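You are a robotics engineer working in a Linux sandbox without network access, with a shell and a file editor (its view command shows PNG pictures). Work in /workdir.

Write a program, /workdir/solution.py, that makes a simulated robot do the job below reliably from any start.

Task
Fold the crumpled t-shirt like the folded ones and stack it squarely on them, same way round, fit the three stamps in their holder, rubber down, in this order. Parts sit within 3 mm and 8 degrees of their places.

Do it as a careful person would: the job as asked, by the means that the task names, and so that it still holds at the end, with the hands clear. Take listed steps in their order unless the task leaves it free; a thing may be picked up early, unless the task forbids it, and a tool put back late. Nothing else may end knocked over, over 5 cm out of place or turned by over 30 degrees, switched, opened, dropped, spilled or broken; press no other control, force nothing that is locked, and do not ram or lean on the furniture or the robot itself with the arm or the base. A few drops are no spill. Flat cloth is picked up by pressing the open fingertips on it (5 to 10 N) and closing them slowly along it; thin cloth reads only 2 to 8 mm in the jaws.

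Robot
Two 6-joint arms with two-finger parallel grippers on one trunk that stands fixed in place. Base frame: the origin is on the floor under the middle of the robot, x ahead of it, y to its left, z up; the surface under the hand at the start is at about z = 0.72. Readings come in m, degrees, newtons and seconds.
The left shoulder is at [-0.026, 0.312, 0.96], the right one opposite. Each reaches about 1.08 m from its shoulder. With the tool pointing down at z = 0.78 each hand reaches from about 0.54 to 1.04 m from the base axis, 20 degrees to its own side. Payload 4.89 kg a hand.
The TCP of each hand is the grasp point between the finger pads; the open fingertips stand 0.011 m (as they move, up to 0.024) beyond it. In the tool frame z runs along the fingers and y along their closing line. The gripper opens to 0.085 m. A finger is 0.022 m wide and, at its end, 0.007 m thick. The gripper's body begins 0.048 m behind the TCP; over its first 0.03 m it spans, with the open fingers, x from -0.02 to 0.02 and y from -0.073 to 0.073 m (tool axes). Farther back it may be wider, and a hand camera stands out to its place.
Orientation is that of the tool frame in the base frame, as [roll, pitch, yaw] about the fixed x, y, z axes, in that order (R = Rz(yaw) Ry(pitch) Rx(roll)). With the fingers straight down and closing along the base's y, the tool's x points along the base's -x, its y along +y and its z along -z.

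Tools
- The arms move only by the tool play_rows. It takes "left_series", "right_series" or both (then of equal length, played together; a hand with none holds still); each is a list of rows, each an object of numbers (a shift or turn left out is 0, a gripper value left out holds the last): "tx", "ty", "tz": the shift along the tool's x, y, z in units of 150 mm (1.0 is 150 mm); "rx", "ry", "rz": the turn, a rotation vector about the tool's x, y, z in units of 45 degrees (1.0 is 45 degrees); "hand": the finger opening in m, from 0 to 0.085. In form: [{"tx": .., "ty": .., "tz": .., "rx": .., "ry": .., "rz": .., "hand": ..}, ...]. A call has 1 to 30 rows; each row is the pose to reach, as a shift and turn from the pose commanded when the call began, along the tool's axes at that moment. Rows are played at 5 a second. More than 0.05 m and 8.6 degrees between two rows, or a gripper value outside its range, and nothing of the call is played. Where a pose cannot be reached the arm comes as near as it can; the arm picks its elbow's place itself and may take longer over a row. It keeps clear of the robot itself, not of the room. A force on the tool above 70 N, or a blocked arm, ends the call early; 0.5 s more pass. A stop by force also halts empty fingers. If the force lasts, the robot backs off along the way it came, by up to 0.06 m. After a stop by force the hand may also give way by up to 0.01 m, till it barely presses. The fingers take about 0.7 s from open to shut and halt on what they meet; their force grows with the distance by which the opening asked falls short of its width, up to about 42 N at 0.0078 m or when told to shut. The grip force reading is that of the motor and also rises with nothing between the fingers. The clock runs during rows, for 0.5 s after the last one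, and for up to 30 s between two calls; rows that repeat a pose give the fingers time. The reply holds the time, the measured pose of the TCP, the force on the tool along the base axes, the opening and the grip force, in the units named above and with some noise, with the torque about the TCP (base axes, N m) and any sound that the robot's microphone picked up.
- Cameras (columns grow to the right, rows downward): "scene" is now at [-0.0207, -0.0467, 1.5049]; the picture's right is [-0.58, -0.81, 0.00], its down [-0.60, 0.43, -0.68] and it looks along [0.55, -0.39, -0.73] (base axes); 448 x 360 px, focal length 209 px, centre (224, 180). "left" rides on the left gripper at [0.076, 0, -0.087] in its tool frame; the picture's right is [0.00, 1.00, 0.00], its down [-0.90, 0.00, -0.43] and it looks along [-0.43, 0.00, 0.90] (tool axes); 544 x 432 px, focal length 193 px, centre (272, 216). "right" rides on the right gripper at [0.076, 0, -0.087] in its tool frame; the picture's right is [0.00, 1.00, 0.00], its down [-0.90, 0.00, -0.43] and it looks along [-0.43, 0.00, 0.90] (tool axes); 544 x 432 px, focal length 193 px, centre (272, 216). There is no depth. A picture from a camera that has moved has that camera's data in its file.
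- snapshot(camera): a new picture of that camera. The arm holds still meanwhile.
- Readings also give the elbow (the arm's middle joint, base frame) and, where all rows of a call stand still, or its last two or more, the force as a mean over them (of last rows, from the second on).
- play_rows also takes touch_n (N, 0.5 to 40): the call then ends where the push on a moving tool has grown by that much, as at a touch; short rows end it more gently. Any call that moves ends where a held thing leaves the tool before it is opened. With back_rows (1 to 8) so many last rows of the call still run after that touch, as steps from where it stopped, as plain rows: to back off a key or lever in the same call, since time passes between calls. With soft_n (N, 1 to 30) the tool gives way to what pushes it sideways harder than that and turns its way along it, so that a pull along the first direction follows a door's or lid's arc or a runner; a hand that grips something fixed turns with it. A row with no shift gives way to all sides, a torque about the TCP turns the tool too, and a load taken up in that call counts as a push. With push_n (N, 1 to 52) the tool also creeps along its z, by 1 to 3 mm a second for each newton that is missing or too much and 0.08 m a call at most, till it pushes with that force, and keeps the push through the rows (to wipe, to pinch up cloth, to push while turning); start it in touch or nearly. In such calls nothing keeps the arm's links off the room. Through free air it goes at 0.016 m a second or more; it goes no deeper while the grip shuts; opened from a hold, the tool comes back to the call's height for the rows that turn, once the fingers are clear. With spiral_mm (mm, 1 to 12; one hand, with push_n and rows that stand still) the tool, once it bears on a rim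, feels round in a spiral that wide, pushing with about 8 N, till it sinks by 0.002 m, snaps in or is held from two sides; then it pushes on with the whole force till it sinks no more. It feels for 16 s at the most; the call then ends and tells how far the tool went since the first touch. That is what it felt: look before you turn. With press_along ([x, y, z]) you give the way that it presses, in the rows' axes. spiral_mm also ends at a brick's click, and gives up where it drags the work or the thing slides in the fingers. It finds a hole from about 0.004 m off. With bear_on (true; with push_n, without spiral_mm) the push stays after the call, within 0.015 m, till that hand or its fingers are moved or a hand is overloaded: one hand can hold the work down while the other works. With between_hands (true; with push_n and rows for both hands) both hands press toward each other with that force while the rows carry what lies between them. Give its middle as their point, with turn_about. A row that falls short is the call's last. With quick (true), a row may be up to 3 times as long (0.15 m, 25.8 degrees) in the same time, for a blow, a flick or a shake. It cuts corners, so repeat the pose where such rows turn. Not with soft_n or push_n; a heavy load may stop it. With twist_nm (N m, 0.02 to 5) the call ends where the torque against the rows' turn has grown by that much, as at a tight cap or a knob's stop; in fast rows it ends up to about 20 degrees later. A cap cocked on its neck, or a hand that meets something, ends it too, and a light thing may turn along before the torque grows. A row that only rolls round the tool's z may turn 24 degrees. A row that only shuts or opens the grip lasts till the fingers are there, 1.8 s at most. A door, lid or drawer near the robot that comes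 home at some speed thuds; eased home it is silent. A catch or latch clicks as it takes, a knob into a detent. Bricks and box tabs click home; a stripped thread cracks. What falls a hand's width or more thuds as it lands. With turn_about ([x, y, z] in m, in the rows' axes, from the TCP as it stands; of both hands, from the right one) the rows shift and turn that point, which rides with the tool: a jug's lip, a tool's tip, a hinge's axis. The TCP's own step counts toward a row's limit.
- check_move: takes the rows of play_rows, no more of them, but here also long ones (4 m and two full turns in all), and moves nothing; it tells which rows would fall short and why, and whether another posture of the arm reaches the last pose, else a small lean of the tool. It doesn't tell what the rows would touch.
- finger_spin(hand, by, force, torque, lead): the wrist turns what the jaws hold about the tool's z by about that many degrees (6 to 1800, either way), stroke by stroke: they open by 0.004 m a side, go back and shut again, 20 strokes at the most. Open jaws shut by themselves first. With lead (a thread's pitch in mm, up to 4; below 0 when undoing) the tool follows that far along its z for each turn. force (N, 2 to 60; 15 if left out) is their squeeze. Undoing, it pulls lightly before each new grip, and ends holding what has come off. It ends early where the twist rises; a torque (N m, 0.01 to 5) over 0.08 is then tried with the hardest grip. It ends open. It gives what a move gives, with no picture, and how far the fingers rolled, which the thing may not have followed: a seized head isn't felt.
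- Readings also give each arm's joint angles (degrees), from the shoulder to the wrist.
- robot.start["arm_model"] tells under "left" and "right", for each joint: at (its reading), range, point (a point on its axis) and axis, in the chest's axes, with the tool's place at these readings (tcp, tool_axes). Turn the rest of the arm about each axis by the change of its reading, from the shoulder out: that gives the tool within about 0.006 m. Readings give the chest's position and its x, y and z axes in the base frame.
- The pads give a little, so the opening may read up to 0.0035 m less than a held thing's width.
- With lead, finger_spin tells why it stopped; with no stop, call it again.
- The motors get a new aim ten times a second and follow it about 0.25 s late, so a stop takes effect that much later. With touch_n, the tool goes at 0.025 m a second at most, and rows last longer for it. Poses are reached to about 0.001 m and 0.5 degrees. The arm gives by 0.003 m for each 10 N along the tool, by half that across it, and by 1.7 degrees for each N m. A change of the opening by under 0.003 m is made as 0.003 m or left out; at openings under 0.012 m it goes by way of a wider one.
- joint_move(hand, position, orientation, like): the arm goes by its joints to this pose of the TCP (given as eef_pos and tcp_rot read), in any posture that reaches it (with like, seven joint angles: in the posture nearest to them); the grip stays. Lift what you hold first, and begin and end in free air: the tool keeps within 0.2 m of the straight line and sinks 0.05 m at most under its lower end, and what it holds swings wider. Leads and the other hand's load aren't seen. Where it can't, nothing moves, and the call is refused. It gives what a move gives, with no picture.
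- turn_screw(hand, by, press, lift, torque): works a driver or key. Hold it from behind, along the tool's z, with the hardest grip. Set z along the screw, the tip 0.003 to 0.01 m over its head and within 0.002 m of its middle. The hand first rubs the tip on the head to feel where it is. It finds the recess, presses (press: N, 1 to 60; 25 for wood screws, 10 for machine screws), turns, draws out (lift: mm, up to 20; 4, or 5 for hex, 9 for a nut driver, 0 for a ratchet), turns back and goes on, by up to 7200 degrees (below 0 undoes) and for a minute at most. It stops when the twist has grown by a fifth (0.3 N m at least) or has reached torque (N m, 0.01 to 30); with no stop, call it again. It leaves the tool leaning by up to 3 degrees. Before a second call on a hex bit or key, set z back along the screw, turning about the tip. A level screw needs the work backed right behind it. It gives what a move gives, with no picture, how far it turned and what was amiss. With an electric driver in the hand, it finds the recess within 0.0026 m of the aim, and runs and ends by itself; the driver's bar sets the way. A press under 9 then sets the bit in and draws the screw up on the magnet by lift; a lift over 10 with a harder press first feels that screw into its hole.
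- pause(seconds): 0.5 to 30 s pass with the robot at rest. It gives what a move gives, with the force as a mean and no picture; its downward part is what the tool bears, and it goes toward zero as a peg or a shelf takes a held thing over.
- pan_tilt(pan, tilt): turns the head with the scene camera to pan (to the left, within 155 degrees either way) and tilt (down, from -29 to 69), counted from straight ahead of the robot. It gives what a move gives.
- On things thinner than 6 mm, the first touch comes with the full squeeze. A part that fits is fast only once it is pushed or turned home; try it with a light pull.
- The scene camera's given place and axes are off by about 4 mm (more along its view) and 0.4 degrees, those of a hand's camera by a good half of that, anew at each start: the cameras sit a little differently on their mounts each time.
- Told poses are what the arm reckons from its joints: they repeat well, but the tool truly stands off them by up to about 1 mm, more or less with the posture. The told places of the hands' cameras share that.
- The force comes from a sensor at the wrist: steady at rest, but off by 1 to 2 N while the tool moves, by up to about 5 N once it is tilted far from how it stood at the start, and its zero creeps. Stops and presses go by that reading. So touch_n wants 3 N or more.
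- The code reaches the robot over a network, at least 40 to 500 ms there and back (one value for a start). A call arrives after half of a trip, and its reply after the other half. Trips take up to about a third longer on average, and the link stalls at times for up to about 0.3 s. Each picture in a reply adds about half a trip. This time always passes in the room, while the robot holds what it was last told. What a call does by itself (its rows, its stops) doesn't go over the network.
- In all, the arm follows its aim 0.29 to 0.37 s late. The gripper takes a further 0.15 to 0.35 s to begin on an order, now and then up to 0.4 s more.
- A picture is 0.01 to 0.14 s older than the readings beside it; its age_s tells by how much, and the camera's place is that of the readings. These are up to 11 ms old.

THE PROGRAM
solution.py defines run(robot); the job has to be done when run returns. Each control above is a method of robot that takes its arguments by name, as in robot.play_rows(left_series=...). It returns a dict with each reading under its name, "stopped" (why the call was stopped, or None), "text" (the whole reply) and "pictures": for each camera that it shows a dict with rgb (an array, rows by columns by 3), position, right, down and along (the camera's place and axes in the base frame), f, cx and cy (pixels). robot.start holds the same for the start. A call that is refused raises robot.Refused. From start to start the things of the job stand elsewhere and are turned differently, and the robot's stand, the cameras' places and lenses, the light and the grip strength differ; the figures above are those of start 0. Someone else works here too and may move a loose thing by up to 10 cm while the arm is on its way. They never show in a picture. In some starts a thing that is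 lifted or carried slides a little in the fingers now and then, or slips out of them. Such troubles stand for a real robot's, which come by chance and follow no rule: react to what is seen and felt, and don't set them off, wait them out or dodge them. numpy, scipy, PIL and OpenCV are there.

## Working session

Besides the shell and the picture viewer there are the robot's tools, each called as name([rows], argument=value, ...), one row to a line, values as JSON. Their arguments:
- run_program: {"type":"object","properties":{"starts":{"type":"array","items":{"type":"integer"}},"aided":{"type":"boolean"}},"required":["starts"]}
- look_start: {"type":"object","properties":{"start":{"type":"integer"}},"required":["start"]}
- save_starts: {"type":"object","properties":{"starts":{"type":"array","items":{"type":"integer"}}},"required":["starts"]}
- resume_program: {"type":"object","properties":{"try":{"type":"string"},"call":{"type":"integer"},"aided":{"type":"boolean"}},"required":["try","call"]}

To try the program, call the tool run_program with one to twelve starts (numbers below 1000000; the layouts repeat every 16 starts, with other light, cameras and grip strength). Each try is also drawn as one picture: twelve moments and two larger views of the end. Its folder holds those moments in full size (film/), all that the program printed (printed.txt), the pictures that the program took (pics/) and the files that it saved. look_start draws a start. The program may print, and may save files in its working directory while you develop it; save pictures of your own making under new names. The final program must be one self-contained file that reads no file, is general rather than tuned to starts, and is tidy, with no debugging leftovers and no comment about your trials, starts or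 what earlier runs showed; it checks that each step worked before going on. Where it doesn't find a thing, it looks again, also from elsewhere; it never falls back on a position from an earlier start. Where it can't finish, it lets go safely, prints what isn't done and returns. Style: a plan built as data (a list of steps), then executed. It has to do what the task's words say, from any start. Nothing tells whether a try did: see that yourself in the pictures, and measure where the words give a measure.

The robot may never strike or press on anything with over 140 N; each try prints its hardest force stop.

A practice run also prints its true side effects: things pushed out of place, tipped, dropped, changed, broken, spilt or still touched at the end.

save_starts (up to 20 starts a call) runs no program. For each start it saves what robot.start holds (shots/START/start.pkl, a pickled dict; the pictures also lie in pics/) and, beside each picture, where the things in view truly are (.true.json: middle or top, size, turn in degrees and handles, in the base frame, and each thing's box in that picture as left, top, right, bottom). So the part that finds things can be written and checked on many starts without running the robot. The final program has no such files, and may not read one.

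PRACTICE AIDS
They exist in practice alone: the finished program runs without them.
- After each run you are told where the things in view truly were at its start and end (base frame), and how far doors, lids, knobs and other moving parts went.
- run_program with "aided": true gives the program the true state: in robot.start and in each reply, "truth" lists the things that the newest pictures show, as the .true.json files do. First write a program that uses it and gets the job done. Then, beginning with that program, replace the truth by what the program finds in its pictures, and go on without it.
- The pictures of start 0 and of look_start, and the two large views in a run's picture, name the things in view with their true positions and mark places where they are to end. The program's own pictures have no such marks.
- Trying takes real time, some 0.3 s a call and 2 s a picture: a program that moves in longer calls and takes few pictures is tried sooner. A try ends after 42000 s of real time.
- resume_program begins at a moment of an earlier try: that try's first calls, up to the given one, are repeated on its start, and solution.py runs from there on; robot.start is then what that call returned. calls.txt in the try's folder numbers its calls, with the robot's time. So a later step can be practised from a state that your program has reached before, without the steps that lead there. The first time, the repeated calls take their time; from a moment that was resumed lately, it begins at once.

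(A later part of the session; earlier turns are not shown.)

```bash
cd /workdir; cat src/a_base.py src/b_see.py
```

```text
import contextlib
import itertools
from collections import Counter, namedtuple

import cv2
import numpy as np
from scipy import ndimage
from scipy.spatial import cKDTree
from scipy.spatial.transform import Rotation

HANDS = ("left", "right")
TABLE_Z = 0.72
OPEN, EMPTY_GAP = 0.085, 0.0006


class Setback(Exception):
    """An action did not work out; the scene has to be looked at anew."""


class Spoilt(Setback):
    """What earlier steps had achieved is lost."""


# ---------------------------------------------------------------- geometry

def vec(*numbers):
    return np.array(numbers, float)


def norm(v):
    return np.linalg.norm(v, axis=-1)


def unit(v):
    v = np.asarray(v, float)
    return v / np.maximum(norm(v), 1e-9)[..., None]


def dot(a, b):
    return np.einsum("...i,...i", a, b)[..., None]


def heading(degrees):
    angle = np.radians(degrees)
    return np.stack([np.cos(angle), np.sin(angle)], -1)


def level(degrees):
    return np.concatenate([heading(degrees), np.zeros(np.shape(degrees) + (1,))], -1)


def bearing(v):
    v = np.asarray(v)
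    return np.degrees(np.arctan2(v[..., 1], v[..., 0]))


def wrap(degrees, period=360.0):
    return (degrees + period / 2) % period - period / 2


def turned(points, degrees):
    points = np.asarray(points, float)
    c, s = np.cos(np.radians(degrees)), np.sin(np.radians(degrees))
    x, y = points[..., 0], points[..., 1]
    return np.stack([c * x - s * y, s * x + c * y], -1)


def placed(points, place):
    """Points of a flat thing's own frame in the base frame; place is (x, y, degrees)."""
    place = np.asarray(place, float)
    return turned(points, place[..., 2]) + place[..., :2]


def unplaced(points, place):
    return turned(np.asarray(points) - place[:2], -place[2])


def mirrored(side):
    """The outline that has this side and its mirror image."""
    return np.vstack([side, np.multiply(side[::-1], (1, -1))])


def other(hand):
    return HANDS[hand == "left"]


# ---------------------------------------------------------------- the arms' build
# A pose is (x, y, z, yaw, lean x, lean y). At yaw 0 the fingers close along the base's y;
# the lean, in degrees, is the way in which they point off the vertical.

SIDE = {"left": 1.0, "right": -1.0}
ARM_FOOT = {hand: vec(0.06, 0.42 * SIDE[hand]) for hand in HANDS}
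SHOULDER_Z, UPPER_ARM, FOREARM = 0.96, 0.425, 0.392
WRIST_ASIDE, WRIST_AHEAD, TOOL_LENGTH = 0.134, 0.1, 0.242
STRETCH_LIMIT = 0.80
STRETCH_LEAST = 0.165
ROLL_LIMIT = 163.0
LINK_RADII = vec(0.02, 0.02, 0.037, 0.041, 0.045, 0.045, 0.09, 0.05, 0.097)
TRUNK = np.array([[(0.14, -0.55, 0.785), (0.14, 0.55, 0.785)], [(-0.086, 0, 0.8), (-0.086, 0, 1.5)]])
TRUNK_RADII = vec(0.035, 0.07)


def pose(xy, z, yaw=0.0, lean=(0.0, 0.0)):
    xy, lean = np.asarray(xy, float), np.asarray(lean, float)
    return np.stack(np.broadcast_arrays(xy[..., 0], xy[..., 1], z, yaw, lean[..., 0], lean[..., 1]), -1)


def raised(p, by):
    return p + vec(0, 0, by, 0, 0, 0)


def tool_axes(p):
    tilt = Rotation.from_rotvec([p[5], -p[4], 0], degrees=True)
    return (tilt * Rotation.from_euler("z", p[3], degrees=True)).as_matrix() @ np.diag([-1.0, 1.0, -1.0])


def pointing(p):
    tilt = np.radians(norm(p[..., 4:]))[..., None]
    return np.concatenate([unit(p[..., 4:]) * np.sin(tilt), -np.cos(tilt)], -1)


def fingertip(gap):
    """How far the fingertips stand beyond the TCP at this opening."""
    return 0.011 + 0.94 * (np.sqrt(0.05715 ** 2 - (gap / 2 - 0.005) ** 2) - 0.0431)


Posture = namedtuple("Posture", "stretch swing joints")


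def posture(hand, p):
    """How far the arm is stretched and swung at poses p, and its joints from the TCP to the elbow."""
    along = pointing(p)
    wrist = p[..., :3] - TOOL_LENGTH * along
    out = wrist[..., :2] - ARM_FOOT[hand]
    swing = bearing(out) + SIDE[hand] * np.degrees(np.arcsin(WRIST_ASIDE / np.maximum(norm(out), WRIST_ASIDE)))
    aside = level(swing - 90 * SIDE[hand])
    knuckle = wrist - WRIST_AHEAD * SIDE[hand] * unit(np.cross(aside, along))
    forearm_end = knuckle - WRIST_ASIDE * aside
    shoulder = np.append(ARM_FOOT[hand], SHOULDER_Z)
    stretch = norm(forearm_end - shoulder)
    line = unit(forearm_end - shoulder)
    ahead = np.minimum((stretch ** 2 + UPPER_ARM ** 2 - FOREARM ** 2) / (2 * stretch), UPPER_ARM)[..., None]
    elbow = shoulder + ahead * line + np.sqrt(UPPER_ARM ** 2 - ahead ** 2) * SIDE[hand] * np.cross(aside, line)
    return Posture(stretch, swing, np.stack([p[..., :3], wrist, knuckle, forearm_end, elbow], -2))


def within_reach(hand, p):
    """The poses p, leaning outwards or inwards as far as it takes to reach them."""
    p = np.array(p, float)
    outwards, most = unit(p[..., :2] - ARM_FOOT[hand]), np.interp(p[..., 2], (0.77, 0.8, 1.05), (35, 55, 80))
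    for _ in range(24):
        stretch, lean = posture(hand, p).stretch, np.sum(p[..., 4:] * outwards, -1)
        far, near = (stretch > STRETCH_LIMIT - 0.01) & (lean < most), (stretch < STRETCH_LEAST + 0.015) & (lean > -25)
        if not np.any(far | near):
            break
        p[..., 4:] += outwards * (5.0 * far - 5.0 * near)[..., None]
    return p


def reach_to(points):
    """The distance of points from the foot of the nearer arm."""
    return np.min([norm(points - foot) for foot in ARM_FOOT.values()], 0)


def roll(hand, p):
    """The last joint's turn from the middle of its range."""
    return p[..., 3] - posture(hand, p).swing


def arm_links(hand, p):
    """The ends of capsules that cover the arm, from the jaws and the camera to the shoulder."""
    _, swing, joints = posture(hand, p)
    tcp, wrist, knuckle, forearm_end, elbow = np.moveaxis(joints, -2, 0)
    along, aside, back = pointing(p), level(swing - 90 * SIDE[hand]), level(p[..., 3] + 180)
    back = unit(back - along * dot(back, along))
    jaws, lens, across = tcp - 0.03 * along, tcp - 0.1 * along, 0.05 * np.cross(along, back)
    shoulder = np.broadcast_to(np.append(ARM_FOOT[hand], SHOULDER_Z), tcp.shape)
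    ends = [(jaws - across, jaws + across), (lens, lens + 0.075 * back), (tcp - 0.09 * along, wrist - 0.04 * along),
            (wrist, knuckle), (knuckle, forearm_end), (forearm_end, elbow), (elbow, elbow + 0.16 * aside),
            (elbow + 0.144 * aside, shoulder + 0.144 * aside), (shoulder + 0.135 * aside, shoulder)]
    return np.stack([np.stack(pair, -2) for pair in ends], -3)


def capsules_apart(first, first_radii, second, second_radii):
    """The least gap between two sets of capsules."""
    (a, a_end), (b, b_end) = np.moveaxis(first[..., None, :, :], -2, 0), np.moveaxis(second[..., None, :, :, :], -2, 0)
    u, v, w = a_end - a, b_end - b, a - b
    uu, vv, uv, uw, vw = dot(u, u), dot(v, v), dot(u, v), dot(u, w), dot(v, w)
    s = np.clip((uv * vw - vv * uw) / (uu * vv - uv ** 2 + 1e-12), 0, 1)
    t = np.clip((uv * s + vw) / vv, 0, 1)
    s = np.clip((uv * t - uw) / uu, 0, 1)
    return (norm(w + s * u - t * v) - first_radii[:, None] - second_radii).min((-1, -2))


def arms_apart(left, right):
    return capsules_apart(arm_links("left", left), LINK_RADII, arm_links("right", right), LINK_RADII) - 0.021


def clear_of_itself(links):
    """The gap of an arm to the trunk, and of its hand to its own upper arm."""
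    trunk = capsules_apart(links[..., :7, :, :], LINK_RADII[:7], TRUNK, TRUNK_RADII)
    own = capsules_apart(links[..., :3, :, :], LINK_RADII[:3], links[..., 7:, :, :], LINK_RADII[7:])
    return np.minimum(trunk, own) - 0.008


# ---------------------------------------------------------------- moving

ROW_TIME = 0.2
FAST, BRISK, GENTLE = 0.55, 0.35, 0.2

Leg = namedtuple("Leg", "poses speed gaps", defaults=(FAST, {}))


def grip_leg(hands, gap):
    return Leg({}, gaps={hand: gap for hand in hands})


class Arms:
    """Plays legs of motion, given as poses in the base frame, and keeps the newest readings."""

    def __init__(self, robot):
        self.robot = robot
        self.readings = robot.start
        self.balances = {}

    def call(self, control, **arguments):
        try:
            reply = getattr(self.robot, control)(**arguments)
        except self.robot.Refused as refusal:
            raise Setback(f"{control} was refused: {refusal}") from refusal
        if "left_eef_pos" in reply:
            self.readings = reply
        return reply

    def snapshot(self, camera):
        return {**self.call("snapshot", camera=camera)["pictures"][camera], "balance": self.balances.get(camera, 0)}

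    def gap(self, hand):
        return self.readings[hand + "_finger_gap"]

    def holds(self, hand):
        return self.gap(hand) > EMPTY_GAP and self.readings[hand + "_grasp_force"] > 1.5

    def force(self, hand):
        return vec(*self.readings[hand + "_contact_force"])

    def pose(self, hand):
        position = self.readings[hand + "_eef_pos"]
        axes = Rotation.from_euler("xyz", self.readings[hand + "_tcp_rot"], degrees=True).as_matrix()
        lean = unit(axes[:2, 2]) * np.degrees(np.arctan2(norm(axes[:2, 2]), -axes[2, 2]))
        upright = Rotation.from_rotvec([-lean[1], lean[0], 0], degrees=True).as_matrix() @ axes
        p = pose(position[:2], position[2], bearing(-upright[:2, 0]), lean)
        p[3] += wrap(roll(hand, p)) - roll(hand, p)
        return p

    def aim(self, hand):
        """The pose that the hand is told to hold: where it is, plus what the arm gives under a push."""
        push = self.force(hand)[2]
        return raised(self.pose(hand), -0.0003 * push if push > 3 else 0.0)

    def rows(self, legs, quick):
        """The legs as rows for each hand; motion eases in and out wherever the hands rest."""
        hands = [hand for hand in HANDS if any(hand in leg.poses or hand in leg.gaps for leg in legs)]
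        first = np.array([self.aim(hand) for hand in hands])
        here, stations = first, []
        for moving, group in itertools.groupby(legs, lambda leg: bool(leg.poses)):
            group = list(group)
            if not moving:
                stations += [(here, leg.gaps) for leg in group]
                continue
            knots, times = [here], [0.0]
            for leg in group:
                here = np.array([leg.poses.get(hand, p) for hand, p in zip(hands, here)])
                change = here - knots[-1]
                turn = (abs(change[:, 3]) + norm(change[:, 4:])).max() / (110.0 if quick else 40.0)
                times.append(times[-1] + max(norm(change[:, :3]).max() / leg.speed, turn, 1e-3))
                knots.append(here)
            paces = np.ones(int(np.ceil(times[-1] / ROW_TIME + 1.1)))
            paces[0], paces[-1] = 0.55, 0.35
            for time in np.cumsum(paces) / paces.sum() * times[-1]:
                i = min(np.searchsorted(times, time), len(group)) - 1
                share = (time - times[i]) / (times[i + 1] - times[i])
                gaps = {hand: gap for leg in group[:i + 1] for hand, gap in leg.gaps.items()}
                stations.append((knots[i] + share * (knots[i + 1] - knots[i]), gaps))
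        series = {}
        for k, hand in enumerate(hands):
            axes = tool_axes(first[k])
            series[hand + "_series"] = []
            for poses, gaps in stations:
                shift = axes.T @ (poses[k, :3] - first[k, :3]) / 0.15
                turn = Rotation.from_matrix(axes.T @ tool_axes(poses[k])).as_rotvec(degrees=True) / 45
                row = dict(zip(("tx", "ty", "tz", "rx", "ry", "rz"), np.round([*shift, *turn], 6).tolist()))
                if hand in gaps:
                    row["hand"] = float(gaps[hand])
                series[hand + "_series"].append(row)
        return series

    def play(self, *legs, **options):
        """Plays the legs in one call where they fit into one, and returns the last reply."""
        series = self.rows(legs, quick=not options)
        count = len(next(iter(series.values())))
        if count > 30:
            if len(legs) == 1:
                halfway = {hand: (self.pose(hand) + p) / 2 for hand, p in legs[0].poses.items()}
                legs = (legs[0]._replace(poses=halfway), legs[0])
            reply = self.play(*legs[:len(legs) // 2], **options)
            return reply if cut_short(reply) else self.play(*legs[len(legs) // 2:], **options)
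        if not options and any(long_rows(rows) for rows in series.values()):
            options = {"quick": True}
        return self.call("play_rows", **series, **options)


def long_rows(rows):
    steps = np.diff([[0.0] * 6] + [list(row.values())[:6] for row in rows], axis=0)
    return norm(steps[:, :3]).max() * 0.15 > 0.049 or norm(steps[:, 3:]).max() * 45 > 8.4


def cut_short(reply):
    return bool(reply["stopped"]) or "out of reach" in reply["text"]


# ---------------------------------------------------------------- seeing

SHIRT_TINT = vec(-0.305, 0, 0.075)


class Grid:
    """A square-celled map of the table's plane: rows run along x, columns along y."""

    def __init__(self, low, high, cell):
        self.low, self.cell = np.asarray(low, float), cell
        axes = [np.arange(a, b, cell) for a, b in zip(low, high)]
        self.points = np.stack(np.meshgrid(*axes, indexing="ij"), -1)

    def read(self, values, points, outside=0.0):
        index = np.moveaxis((np.asarray(points) - self.low) / self.cell, -1, 0)
        found = ndimage.map_coordinates(np.asarray(values, np.float32), index.reshape(2, -1), order=1, cval=outside)
        return found.reshape(index.shape[1:])

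    def depth(self, mask):
        """Distance to the mask's border: positive inside, negative outside."""
        inside, outside = (cv2.distanceTransform(m.astype(np.uint8), cv2.DIST_L2, 5) for m in (mask, ~mask))
        return (np.minimum(inside, 1e4) - np.minimum(outside, 1e4) + np.where(mask, -0.5, 0.5)) * self.cell

    def grown(self, mask, by):
        return self.depth(mask) > -by

    def opened(self, mask, by):
        return mask & self.grown(self.depth(mask) > by, by + self.cell)

    def closed(self, mask, by):
        return ~self.opened(~mask, by)

    def ring(self, mask, inner, outer):
        return abs(self.depth(mask) + (inner + outer) / 2) < (outer - inner) / 2

    def inside(self, corners):
        cells = np.round((corners - self.low) / self.cell).astype(np.int32)
        return cv2.fillPoly(np.zeros(self.points.shape[:2], np.uint8), [cells[:, ::-1].copy()], 1) > 0

    def area(self, mask):
        return mask.sum() * self.cell ** 2

    def outline(self, mask, spacing=0.004):
        contours, _ = cv2.findContours(mask.astype(np.uint8), cv2.RETR_EXTERNAL, cv2.CHAIN_APPROX_NONE)
        ring = max(contours, key=cv2.contourArea)[:, 0, ::-1] * self.cell + self.low
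        points, normals = resampled(ndimage.gaussian_filter1d(ring, 1.0, axis=0, mode="wrap"), spacing)
        return points + normals * self.cell / 2, normals


def resampled(ring, spacing):
    """Evenly spaced points round a closed line, anticlockwise, and their outward normals."""
    following = np.roll(ring, -1, axis=0)
    if np.sum(ring[:, 0] * following[:, 1] - ring[:, 1] * following[:, 0]) < 0:
        ring = ring[::-1]
    ring = np.vstack([ring, ring[:1]])
    run = np.append(0, np.cumsum(norm(np.diff(ring, axis=0))))
    at = np.linspace(0, run[-1], max(8, int(run[-1] / spacing)), endpoint=False)
    points = np.stack([np.interp(at, run, ring[:, k]) for k in (0, 1)], -1)
    return points, turned(unit(np.roll(points, -1, axis=0) - np.roll(points, 1, axis=0)), -90)


def project(picture, xy, z):
    offset = np.concatenate([xy, np.broadcast_to(z, xy.shape[:-1])[..., None]], -1) - picture["position"]
    depth = np.maximum(offset @ picture["along"], 1e-4)
    return (picture["cx"] - 0.5 + picture["f"] * (offset @ picture["right"]) / depth,
            picture["cy"] - 0.5 + picture["f"] * (offset @ picture["down"]) / depth)


class View:
    """A picture laid on one level, as if seen from straight above. A hand's gap masks its fingers."""

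    def __init__(self, picture, grid, z, gap=None):
        self.picture, self.grid, self.z = picture, grid, z
        self.u, self.v = u, v = project(picture, grid.points, z)
        rows, columns = picture["rgb"].shape[:2]
        self.seen = (u > 1) & (v > 1) & (u < columns - 2) & (v < rows - 2)
        if gap is not None:
            aside, below = abs(u - picture["cx"]) / picture["f"], (v - picture["cy"]) / picture["f"]
            finger = 4.0 * gap - 0.05
            self.seen &= ~((below > 0.05) & (aside > finger) & (aside < finger + 0.37))
            self.seen &= ~((below > 0.31) & (aside > finger)) & (below < 0.62)
        self.rgb = self.laid(cv2.GaussianBlur(np.asarray(picture["rgb"], np.float32), (0, 0), 0.6))
        red, green, blue = np.moveaxis(np.log(self.rgb + 4) + np.float32(picture.get("balance", 0)), -1, 0)
        self.light, self.red_blue, self.red_green, self.green_blue = green, red - blue, red - green, green - blue

    def laid(self, image):
        return cv2.remap(image, self.u.astype(np.float32), self.v.astype(np.float32), cv2.INTER_LINEAR)

    def blue(self):
        return self.seen & (self.red_blue < -0.17) & (self.green_blue < 0.07)

    def red(self):
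        return self.seen & (self.red_green > 0.45) & (self.green_blue < 0.35)

    def green(self):
        return self.seen & (self.red_green < -0.08) & (self.green_blue > 0.16)

    def yellow(self):
        return self.seen & (self.green_blue - 1.5 * self.red_green > 0.3) & (self.red_green > -0.05)

    def orange(self):
        glaring = (self.rgb[..., 0] > 250) & (self.red_green > 0.25) & (self.red_blue > 0.65)
        return self.seen & (glaring | (self.red_green > 0.3) & (self.green_blue > 0.42) & (self.red_blue > 0.88))

    def wooden(self):
        return self.seen & (self.red_blue > 0.47)

    def plain(self):
        """Wide, even stretches that are neither cloth, nor floor, nor the robot's dark base."""
        shades = cv2.GaussianBlur(np.log(np.asarray(self.picture["rgb"], np.float32) + 10), (0, 0), 1.5)
        shades = np.dstack([shades[..., 1], 1.5 * (shades[..., 0] - shades[..., 2])])
        slope = np.sqrt(np.sum(np.square(np.gradient(shades, axis=(0, 1))), (0, 3)))
        even = self.seen & (self.laid(slope) < 0.015) & ~self.blue() & ~self.wooden()
        even &= self.light > np.percentile(np.append(self.light[self.seen], 0), 90) - 0.85
        return joined(blobs(self.grid, self.grid.opened(even, 0.012), 0.03), self.grid)


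def colour_balance(views):
    """What has to be added to one camera's log colours to give the shirts in its views their usual tint."""
    tints = np.vstack([np.dstack([view.red_green, 0 * view.light, -view.green_blue])[view.grid.opened(view.blue(), 0.02)]
                       for view in views])
    return np.clip(SHIRT_TINT - np.median(tints, 0), -0.1, 0.1) if len(tints) > 150 else np.zeros(3)


def blobs(grid, mask, least_area=0.0):
    """The mask's connected parts, the largest first."""
    labels, _ = ndimage.label(mask)
    areas = np.bincount(labels.ravel())[1:] * grid.cell ** 2
    return [labels == i + 1 for i in np.argsort(-areas) if areas[i] >= least_area]


def joined(pieces, grid):
    return sum(pieces, np.zeros(grid.points.shape[:2], bool))


def hull(mask):
    filled = np.zeros(mask.shape, np.uint8)
    if mask.any():
        cv2.fillConvexPoly(filled, cv2.convexHull(np.int32(np.argwhere(mask)[:, ::-1])), 1)
    return filled > 0


def box_round(points):
    """The place of the smallest rectangle round the points, with its x along the short side."""
    middle, size, angle = cv2.minAreaRect(np.float32(points * 1000))
    return vec(*np.divide(middle, 1000), angle + 90 * (size[0] > size[1]))
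```

```bash
cd /workdir; cat src/c_parts.py src/c_shirt.py src/d_room.py
```

```text
# ---------------------------------------------------------------- the stamps and their holder
# The holder's own x runs across it. A stamp's own x lies the same way when it sits in its pocket.

def rectangle(length, width):
    return resampled(np.array([(1, 1), (-1, 1), (-1, -1), (1, -1)]) * (length / 2, width / 2), 0.002)


def circle(width):
    return resampled(heading(np.arange(0, 360, 5)) * width / 2, 0.002)


Stamp = namedtuple("Stamp", "name mark shape widths symmetry pocket")
STAMPS = (Stamp("square", View.red, rectangle(0.044, 0.044), {0: 0.044, 90: 0.044}, 90, vec(0, 0.075)),
          Stamp("round", View.yellow, circle(0.048), dict.fromkeys(range(0, 180, 15), 0.048), 15, vec(0, -0.005)),
          Stamp("oblong", View.green, rectangle(0.056, 0.03), {0: 0.03, 90: 0.056}, 180, vec(0, -0.08)))
STAMP_HEIGHT = 0.032
HOLDER_SIZE = vec(0.0755, 0.2235)
RIM_Z, POCKET_Z = 0.733, 0.7255


def aligned(shape, grid, mask, place, reaches=(0.015, 0.01, 0.006, 0.004, 0.003, 0.002, 0.002)):
    """The shape moved onto the mask's outline: its place, its scale and the share of it that fits."""
    own, own_normals = shape
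    outline, outline_normals = grid.outline(mask, 0.001)
    tree = cKDTree(np.hstack([outline, 0.004 * outline_normals]))
    place, scale = np.array(place, float), 1.0
    for reach in reaches:
        arms, normals = turned(own * scale, place[2]), turned(own_normals, place[2])
        distance, index = tree.query(np.hstack([place[:2] + arms, 0.004 * normals]))
        weights = np.maximum(1 - (distance / reach) ** 2, 0)
        misses = np.sum((outline[index] - place[:2] - arms) * normals, -1)
        slopes = np.column_stack([normals, np.sum(turned(arms, 90) * normals, -1), np.sum(arms * normals, -1)])
        weighted = slopes.T * weights
        step = np.linalg.solve(weighted @ slopes + np.diag([0.1, 0.1, 1e-3, 2e-3]), weighted @ misses)
        place += vec(*step[:2], np.degrees(step[2]))
        scale *= 1 + step[3]
    return place, scale, np.mean(distance < 0.002)


def holder_in(view, near):
    """The holder's place, either way round."""
    grid = view.grid
    pieces = blobs(grid, grid.opened(view.orange(), 0.002), 0.002)
    if pieces:
        core = min(pieces, key=lambda piece: norm(grid.points[piece] - near).min())
        table = np.median(view.red_blue[grid.ring(core, 0.015, 0.04) & view.seen])
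        tinted = view.seen & (view.red_blue > 0.6 * table + 0.4 * np.median(view.red_blue[core]))
        mask = max(blobs(grid, grid.opened(tinted, 0.002)), key=lambda piece: (piece & core).sum())
        guesses = [box_round(grid.points[part]) for part in (mask, core)]
        place, scale, share = max((aligned(rectangle(*HOLDER_SIZE), grid, mask, guess) for guess in guesses),
                                  key=lambda fit: fit[2])
        if share > 0.6 and abs(scale - 1) < 0.05:
            return place
    raise Setback("the holder is not in view")


def pockets_matched(view, place):
    """The holder's place, turned the way round in which the pockets' rims lie on edges in the picture."""
    shades = cv2.GaussianBlur(view.light, (0, 0), 2.0)
    edges = np.hypot(*np.gradient(shades))
    rims = np.vstack([stamp.shape[0] + 0.001 * stamp.shape[1] + stamp.pocket for stamp in STAMPS])
    return max((place, place + (0, 0, 180)), key=lambda way: np.sqrt(view.grid.read(edges, placed(rims, way))).mean())


def marks_in(view, stamp):
    """The places where the stamp's mark shows on wood."""
    grid, wood = view.grid, view.wooden() & ~view.red() & ~view.orange()
    marks = blobs(grid, grid.opened(stamp.mark(view), 0.001), 0.00004)[:20]
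    return [grid.points[mark].mean(0) for mark in marks
            if grid.area(mark) < 0.0012 and wood[grid.ring(mark, 0.003, 0.007)].mean() > 0.6]


def mark_near(view, stamp, near, within):
    for mark in marks_in(view, stamp):
        if norm(mark - near) < within:
            return mark
    raise Setback(f"the {stamp.name} stamp is not where it was seen")


def stamp_in(view, stamp, near):
    """The stamp's place, from the outline of its top."""
    grid, middle = view.grid, mark_near(view, stamp, near, 0.04)
    distance, mark = norm(grid.points - middle), stamp.mark(view)
    wood = (distance < 0.019) & ~grid.grown(mark, 0.002) & view.wooden()
    top = view.seen & (view.red_blue > np.median(view.red_blue[wood]) - 0.22)
    top &= view.red_green < np.median(view.red_green[wood]) + 0.13
    top = ndimage.binary_fill_holes(top | grid.grown(mark & (distance < 0.018), 0.001) | (distance < 0.01))
    top = min(blobs(grid, grid.opened(top & (distance < 0.042), 0.003)), key=lambda piece: distance[piece].min())
    fits = [aligned(stamp.shape, grid, top, (*middle, angle)) for angle in range(0, stamp.symmetry, 30)]
    place, scale, share = max(fits, key=lambda fit: fit[2])
    if share < 0.5 or abs(scale - 1) > 0.12:
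        raise Setback(f"the {stamp.name} stamp's outline is unclear")
    return place


# ---------------------------------------------------------------- the shirt
# The shirt's own frame: the origin is the top of the collar, and x points from the hem to the collar.

SHIRT_LENGTH, SHIRT_AREA = 0.425, 0.138
PACKET_LENGTH, PACKET_WIDTH = 0.215, 0.184
PACKET_MIDDLE, PRINT_X = vec(-PACKET_LENGTH / 2, 0), -0.144
NECKLINE = [(-0.012, 0.0), (-0.009, 0.025), (0.0, 0.048), (-0.012, 0.056)]
OPEN_SIDE = NECKLINE + [(-0.046, 0.133), (-0.105, 0.238), (-0.196, 0.197), (-0.18, 0.155), (-SHIRT_LENGTH, 0.148)]
FOLDED_SIDE = NECKLINE + [(-0.028, PACKET_WIDTH / 2), (-SHIRT_LENGTH, 0.085)]
SLANTED_SIDE = FOLDED_SIDE[:-1] + OPEN_SIDE[-1:]
PACKET_SIDE = FOLDED_SIDE[:-1] + [(-PACKET_LENGTH, 0.088)]
DOUBLED_SIDE = [(-0.004, 0.0), (-0.004, 0.06), (-0.012, 0.09), (-0.2, PACKET_WIDTH / 2)]


def pattern(left, right, keep=lambda x, y: x < 1):
    """Points and normals of the outline with these two sides, or of the part of it that is kept."""
    points, normals = resampled(np.vstack([left, np.multiply(right[:0:-1], (1, -1))]), 0.008)
    return points[keep(*points.T)], normals[keep(*points.T)]


def sleeveless(x, y):
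    return (x < -0.22) | (abs(y) < 0.115)


FLAT = pattern(OPEN_SIDE, OPEN_SIDE)
HEM = pattern(OPEN_SIDE, OPEN_SIDE, lambda x, y: x < -0.32)
SHOULDERS = pattern(OPEN_SIDE, OPEN_SIDE, lambda x, y: (x > -0.07) & (abs(y) < 0.16))
CUFF = pattern(OPEN_SIDE, OPEN_SIDE, lambda x, y: (y > 0.165) & (0.91 * y - 0.41 * x > 0.228))
BODY = pattern(OPEN_SIDE, OPEN_SIDE, sleeveless)
HALF_OPEN = pattern(FOLDED_SIDE, OPEN_SIDE, sleeveless)
STRIP = pattern(FOLDED_SIDE, FOLDED_SIDE)
STAGES = {1: (BODY, pattern(SLANTED_SIDE, OPEN_SIDE, sleeveless), HALF_OPEN),
          -1: (HALF_OPEN, pattern(FOLDED_SIDE, SLANTED_SIDE), STRIP)}
FAR_SIDE = {1: pattern(OPEN_SIDE, OPEN_SIDE, lambda x, y: sleeveless(x, y) & (y < 0.06)),
            -1: pattern(FOLDED_SIDE, FOLDED_SIDE, lambda x, y: y > -0.06)}
PACKET = pattern(PACKET_SIDE, PACKET_SIDE)
DOUBLED = pattern(DOUBLED_SIDE, DOUBLED_SIDE)
FOLD_END = pattern(DOUBLED_SIDE, DOUBLED_SIDE, lambda x, y: x < -0.14)

Print = namedtuple("Print", "middle collarwards")


def rigid_fit(own, found, weights):
    a, b = (np.average(points, axis=0, weights=weights) for points in (own, found))
    moments = ((own - a) * weights[:, None]).T @ (found - b)
    angle = np.degrees(np.arctan2(moments[0, 1] - moments[1, 0], np.trace(moments)))
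    return vec(*(b - turned(a, angle)), angle)


def nearness(a, b):
    return np.exp(-norm(a[:, None] - b[None]) ** 2 / (2 * 0.08 ** 2))


class Fit:
    """A pattern laid on the cloth's outline, and bent a little to follow it."""

    def __init__(self, cloth, shape, place):
        tree = cKDTree(np.hstack([cloth.outline, 0.02 * cloth.normals]))
        self.place, self.own = np.array(place, float), shape[0]
        self.pull = np.zeros_like(self.own)
        kernel = nearness(self.own, self.own)
        for reach, bend in [(0.035, False)] * 3 + [(0.022, False)] * 4 + [(0.025, True)] * 4 + [(0.017, True)] * 3:
            normals = turned(shape[1], self.place[2])
            distance, index = tree.query(np.hstack([self.at(self.own), 0.02 * normals]))
            weights = np.maximum(1 - (distance / reach) ** 2, 0) + 1e-6
            if bend:
                misses = cloth.outline[index] - placed(self.own, self.place)
                self.pull = np.linalg.solve(kernel + np.diag(0.7 / weights), misses)
            else:
                self.place = rigid_fit(self.own, cloth.outline[index], weights)
        self.share = np.mean(np.clip(2 - distance / 0.007, 0, 1))

    def bend(self):
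        return norm(self.at(self.own) - placed(self.own, self.place)).max()

    def at(self, own):
        own = np.asarray(own, float)
        return placed(own, self.place) + (nearness(own.reshape(-1, 2), self.own) @ self.pull).reshape(own.shape)


class Cloth:
    """The largest piece of blue cloth in a view, with its print."""

    def __init__(self, view, ignore=False):
        self.view, self.grid, self.ignored = view, view.grid, np.asarray(ignore)
        grid = self.grid
        pieces = blobs(grid, grid.opened(view.blue() & ~self.ignored, 0.003), 0.008)
        if not pieces:
            raise Setback("the shirt is not in view")
        self.print, printed = self.find_print(pieces[0])
        self.mask = ndimage.binary_fill_holes(blobs(grid, pieces[0] | printed)[0])
        self.points, self.area = grid.points[self.mask], grid.area(self.mask)
        self.middle = self.points.mean(0)
        self.outline, self.normals = grid.outline(self.mask)
        self.whole = grid.area(grid.grown(self.mask, 0.005) & ~view.seen) < 0.0002

    def find_print(self, blue):
        """The print (heart, flower and leaf in a row), if its heart shows, and the cells that it covers."""
        grid, view = self.grid, self.view
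        hearts = blobs(grid, hull(blue) & grid.grown(blue, 0.03) & view.red(), 0.0003)
        if not hearts:
            return None, np.zeros_like(blue)
        heart = grid.points[hearts[0]].mean(0)
        marks = ndimage.binary_fill_holes(grid.closed(blue | hearts[0], 0.06)) & ~blue & view.seen
        marks &= norm(grid.points - heart) < 0.125
        marks &= grid.grown(grid.opened(marks, 0.004), 0.006)
        beside = marks & ~grid.grown(hearts[0], 0.005) & (view.green() | (norm(grid.points - heart) < 0.08))
        if grid.area(beside) < 0.0002:
            return None, marks
        across = unit(grid.points[beside].mean(0) - heart)
        return Print(heart + 0.049 * across, turned(across, 90)), marks

    def find(self, shape, angles=range(-180, 180, 5)):
        """The best fit of a pattern anywhere on the outline."""
        own, own_angles = shape[0], bearing(shape[1])
        centre, cell = own.mean(0), 0.008
        low, guesses = self.middle - 0.5, []
        for angle in angles:
            i, j = np.nonzero(abs(wrap(bearing(self.normals)[:, None] - own_angles - angle)) < 15)
            spots = self.outline[i] - turned(own[j] - centre, angle)
            hits = np.zeros((126, 126, len(own)), bool)
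            hits[(*np.clip((spots - low) / cell, 0, 125).astype(int).T, j)] = True
            votes = ndimage.maximum_filter(hits, (2, 2, 1)).sum(-1)
            peak = np.unravel_index(votes.argmax(), votes.shape)
            guesses.append((votes.max(), vec(*(low + cell * np.array(peak) - turned(centre, angle)), angle)))
        guesses.sort(key=lambda guess: -guess[0])
        return max((Fit(self, shape, place) for _, place in guesses[:12]), key=lambda fit: fit.share)

    def packet(self):
        """The fit of the folded shirt's outline, print up, or None."""
        if self.print:
            origin = self.print.middle - PRINT_X * self.print.collarwards
            return Fit(self, PACKET, (*origin, bearing(self.print.collarwards)))

    def tips(self):
        """The points of the outline that stand out from the cloth's bulk, the farthest out first."""
        depth = self.grid.depth(self.mask)
        out = -self.grid.read(self.grid.depth(depth > 0.6 * depth.max()), self.outline)
        peaks = np.flatnonzero(out == ndimage.maximum_filter1d(out, 15, mode="wrap"))
        return self.outline[peaks[np.argsort(-out[peaks])]]

    def ends(self):
        """The two ends of a drawn-out shirt along one side, the collar's if the print shows; the heart's end first."""
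        spans = norm(self.outline[:, None] - self.outline)
        ends = self.outline[list(np.unravel_index(spans.argmax(), spans.shape))]
        aside = turned(unit(ends[0] - ends[1]), 90)
        aside *= np.sign(aside @ (self.print.collarwards if self.print else vec(1, 0)))
        return self.outline[[np.argmax(self.outline @ (turned(aside, way) + 0.6 * aside)) for way in (90, -90)]]

    def slack_edge(self):
        """The narrow tip of a shirt pulled into a triangle, and the direction of the straight edge that leaves it."""
        tip, far = sorted(self.ends(), key=lambda end: np.sum(norm(self.points - end) < 0.12))
        i = norm(self.outline - tip).argmin()
        edges = [self.outline[(i + way * np.arange(12, 56)) % len(self.outline)] for way in (1, -1)]
        edge = min(edges, key=lambda points: unit(points[-1] - points[0]) @ unit(far - tip))
        along = unit(edge[-1] - edge[0])
        straight = np.ptp(edge @ turned(along, 90)) < 0.016
        return (tip, along) if straight and 0.15 < along @ unit(far - tip) < 0.88 else None

    def creased(self, place, low, high):
        """The share of a box, given in the shirt's own frame, that shows creases."""
        own = unplaced(self.grid.points, place)
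        fine, coarse = (cv2.GaussianBlur(self.view.light, (0, 0), size / self.grid.cell) for size in (0.003, 0.014))
        return np.mean(abs(fine - coarse)[((low < own) & (own < high)).all(-1)] > 0.04)

    def edge(self, near, inwards, within=0.03):
        """Where the cloth begins on the line through near."""
        line = near + np.arange(-within, within, 0.001)[:, None] * inwards
        on = self.grid.read(self.mask, line) > 0.5
        return line[np.argmax(on)] if on.any() and not on[0] else near

    def nearest(self, point):
        return self.outline[norm(self.outline - point).argmin()]

    def inwards(self, point):
        return unit(self.points[norm(self.points - point) < 0.045].mean(0) - point)


# ---------------------------------------------------------------- the room

ROOM_GRID = Grid((0.1, -1.3), (1.3, 1.3), 0.008)
TALL_Z = 1.0
PILE_Z = 0.762


class Room:
    """Where the tables are clear, where tall things stand and where shirts and the holder may lie."""

    def __init__(self, views):
        self.grid = grid = ROOM_GRID
        plain, seen = [view.plain() for view in views], sum(view.seen for view in views)

        def agreed(colour):
            return sum(colour(view) for view in views) >= np.maximum(1, 0.55 * seen)

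        self.table = grid.opened(grid.grown(sum(plain) >= np.clip(seen, 1, 2), 0.021), 0.04)
        self.shirts = self.on_table(grid.closed(agreed(View.blue), 0.02), 0.01)
        self.holders = self.on_table(grid.closed(agreed(View.orange), 0.01), 0.004)
        shirts, holders = joined(self.shirts, grid), joined(self.holders, grid)
        bare = [mask & self.table | view.blue() & grid.grown(shirts, 0.05) for view, mask in zip(views, plain)]
        tall = self.tall(views, bare) & ~grid.grown(shirts | holders, 0.075)
        self.tall_distance = -grid.depth(joined(blobs(grid, tall, 0.007), grid))
        self.litter = agreed(View.wooden) & ~grid.grown(shirts, 0.01)
        self.clear = self.vacant = self.clear_depth = None
        self.chance = np.random.default_rng(0)

    def on_table(self, mask, least_area):
        pieces = [ndimage.binary_fill_holes(piece) for piece in blobs(self.grid, mask, least_area)]
        return [piece for piece in pieces if self.table[self.grid.ring(piece, 0.03, 0.12)].mean() > 0.15]

    def tall(self, views, bare):
        """Places behind clear table over which no camera sees through to bare table."""
        grid, solid = self.grid, np.zeros_like(self.table)
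        for z in np.arange(0.86, TALL_Z, 0.02):
            through = np.zeros_like(solid)
            for view, mask in zip(views, bare):
                eye = vec(*view.picture["position"])
                behind = eye[:2] + (grid.points - eye[:2]) * (eye[2] - TABLE_Z) / (eye[2] - z)
                through |= grid.read(grid.grown(mask, 0.015), behind) > 0.5
            solid |= ~through
        nearer = [grid.points - unit(grid.points) * step for step in np.arange(0.05, 0.4, 0.05)]
        return grid.opened(solid & ~self.table & (grid.read(self.table, nearer).max(0) > 0.5), 0.012)

    def settle(self, pile, heap):
        """Counts the table under the crumpled shirt as clear, but not that round the pile and small things."""
        grid = self.grid
        table = self.table | grid.grown(heap, 0.07) & hull(self.table & grid.grown(heap, 0.2))
        self.clear = table & ~grid.grown(pile | self.litter, 0.015)
        self.vacant = grid.closed(table, 0.08) & ~grid.grown(pile | joined(self.holders, grid), 0.02)
        self.clear_depth = grid.depth(self.clear)

    def note(self, taken=(), put=()):
        """Notes the spots from which stamps are taken, and those where stamps are put."""
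        for spot in taken:
            self.clear |= self.vacant & (norm(self.grid.points - spot) < 0.075)
        for spot in put:
            self.clear &= norm(self.grid.points - spot) > 0.04
        self.clear_depth = self.grid.depth(self.clear)

    def middle(self, piece):
        return self.grid.points[piece].mean(0)

    def tall_distance_at(self, points):
        return np.maximum(self.grid.read(self.tall_distance, points, 1.0), 0)

    def clearance(self, points):
        return self.grid.read(self.clear_depth, points, -1.0)

    def margins(self, shape, places):
        """How far a flat shape keeps within clear table at each place."""
        middle = (np.min(shape, 0) + np.max(shape, 0)) / 2
        rings = [resampled(middle + (shape - middle) * size, 0.04)[0] for size in (1.0, 0.8, 0.6, 0.4, 0.15)]
        return self.clearance(placed(np.vstack(rings), places[:, None])).min(-1)

    def places(self, shape, count, angles=np.arange(-180, 180, 10.0)):
        """Places at which a flat shape lies on clear table, and its margin at each."""
        spots = self.grid.points[::2, ::2][self.clear_depth[::2, ::2] > 0.08]
        spots = spots[np.max([norm(spots - foot) for foot in ARM_FOOT.values()], 0) < 1.0]
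        if not len(spots):
            raise Setback("no clear table is within reach")
        origins = spots[:, None] - turned((np.min(shape, 0) + np.max(shape, 0)) / 2, angles)
        places = np.dstack([origins, np.broadcast_to(angles, origins.shape[:2])]).reshape(-1, 3)
        margins, scatter = self.margins(shape, places), self.chance.uniform(0, 0.03, len(places))
        best = fitting(margins)
        best = best[np.argsort(-np.minimum(margins, 0.03)[best] - scatter[best])[:count]]
        return places[best], margins[best]


def fitting(margins):
    """The indices of the positive margins, or of the widest ones where there are hardly any such."""
    return np.flatnonzero(margins > min(0.0, margins.max() - 0.012))


def varied(places, margins, count):
    """The indices of the places with the widest margins, with no more of one angle than is worth it."""
    order = np.argsort(-margins)
    ranks = np.tril(abs(places[order, 2][:, None] - places[order, 2]) < 5).sum(1)
    return order[np.argsort(0.15 * ranks / count - margins[order])[:count]]
```

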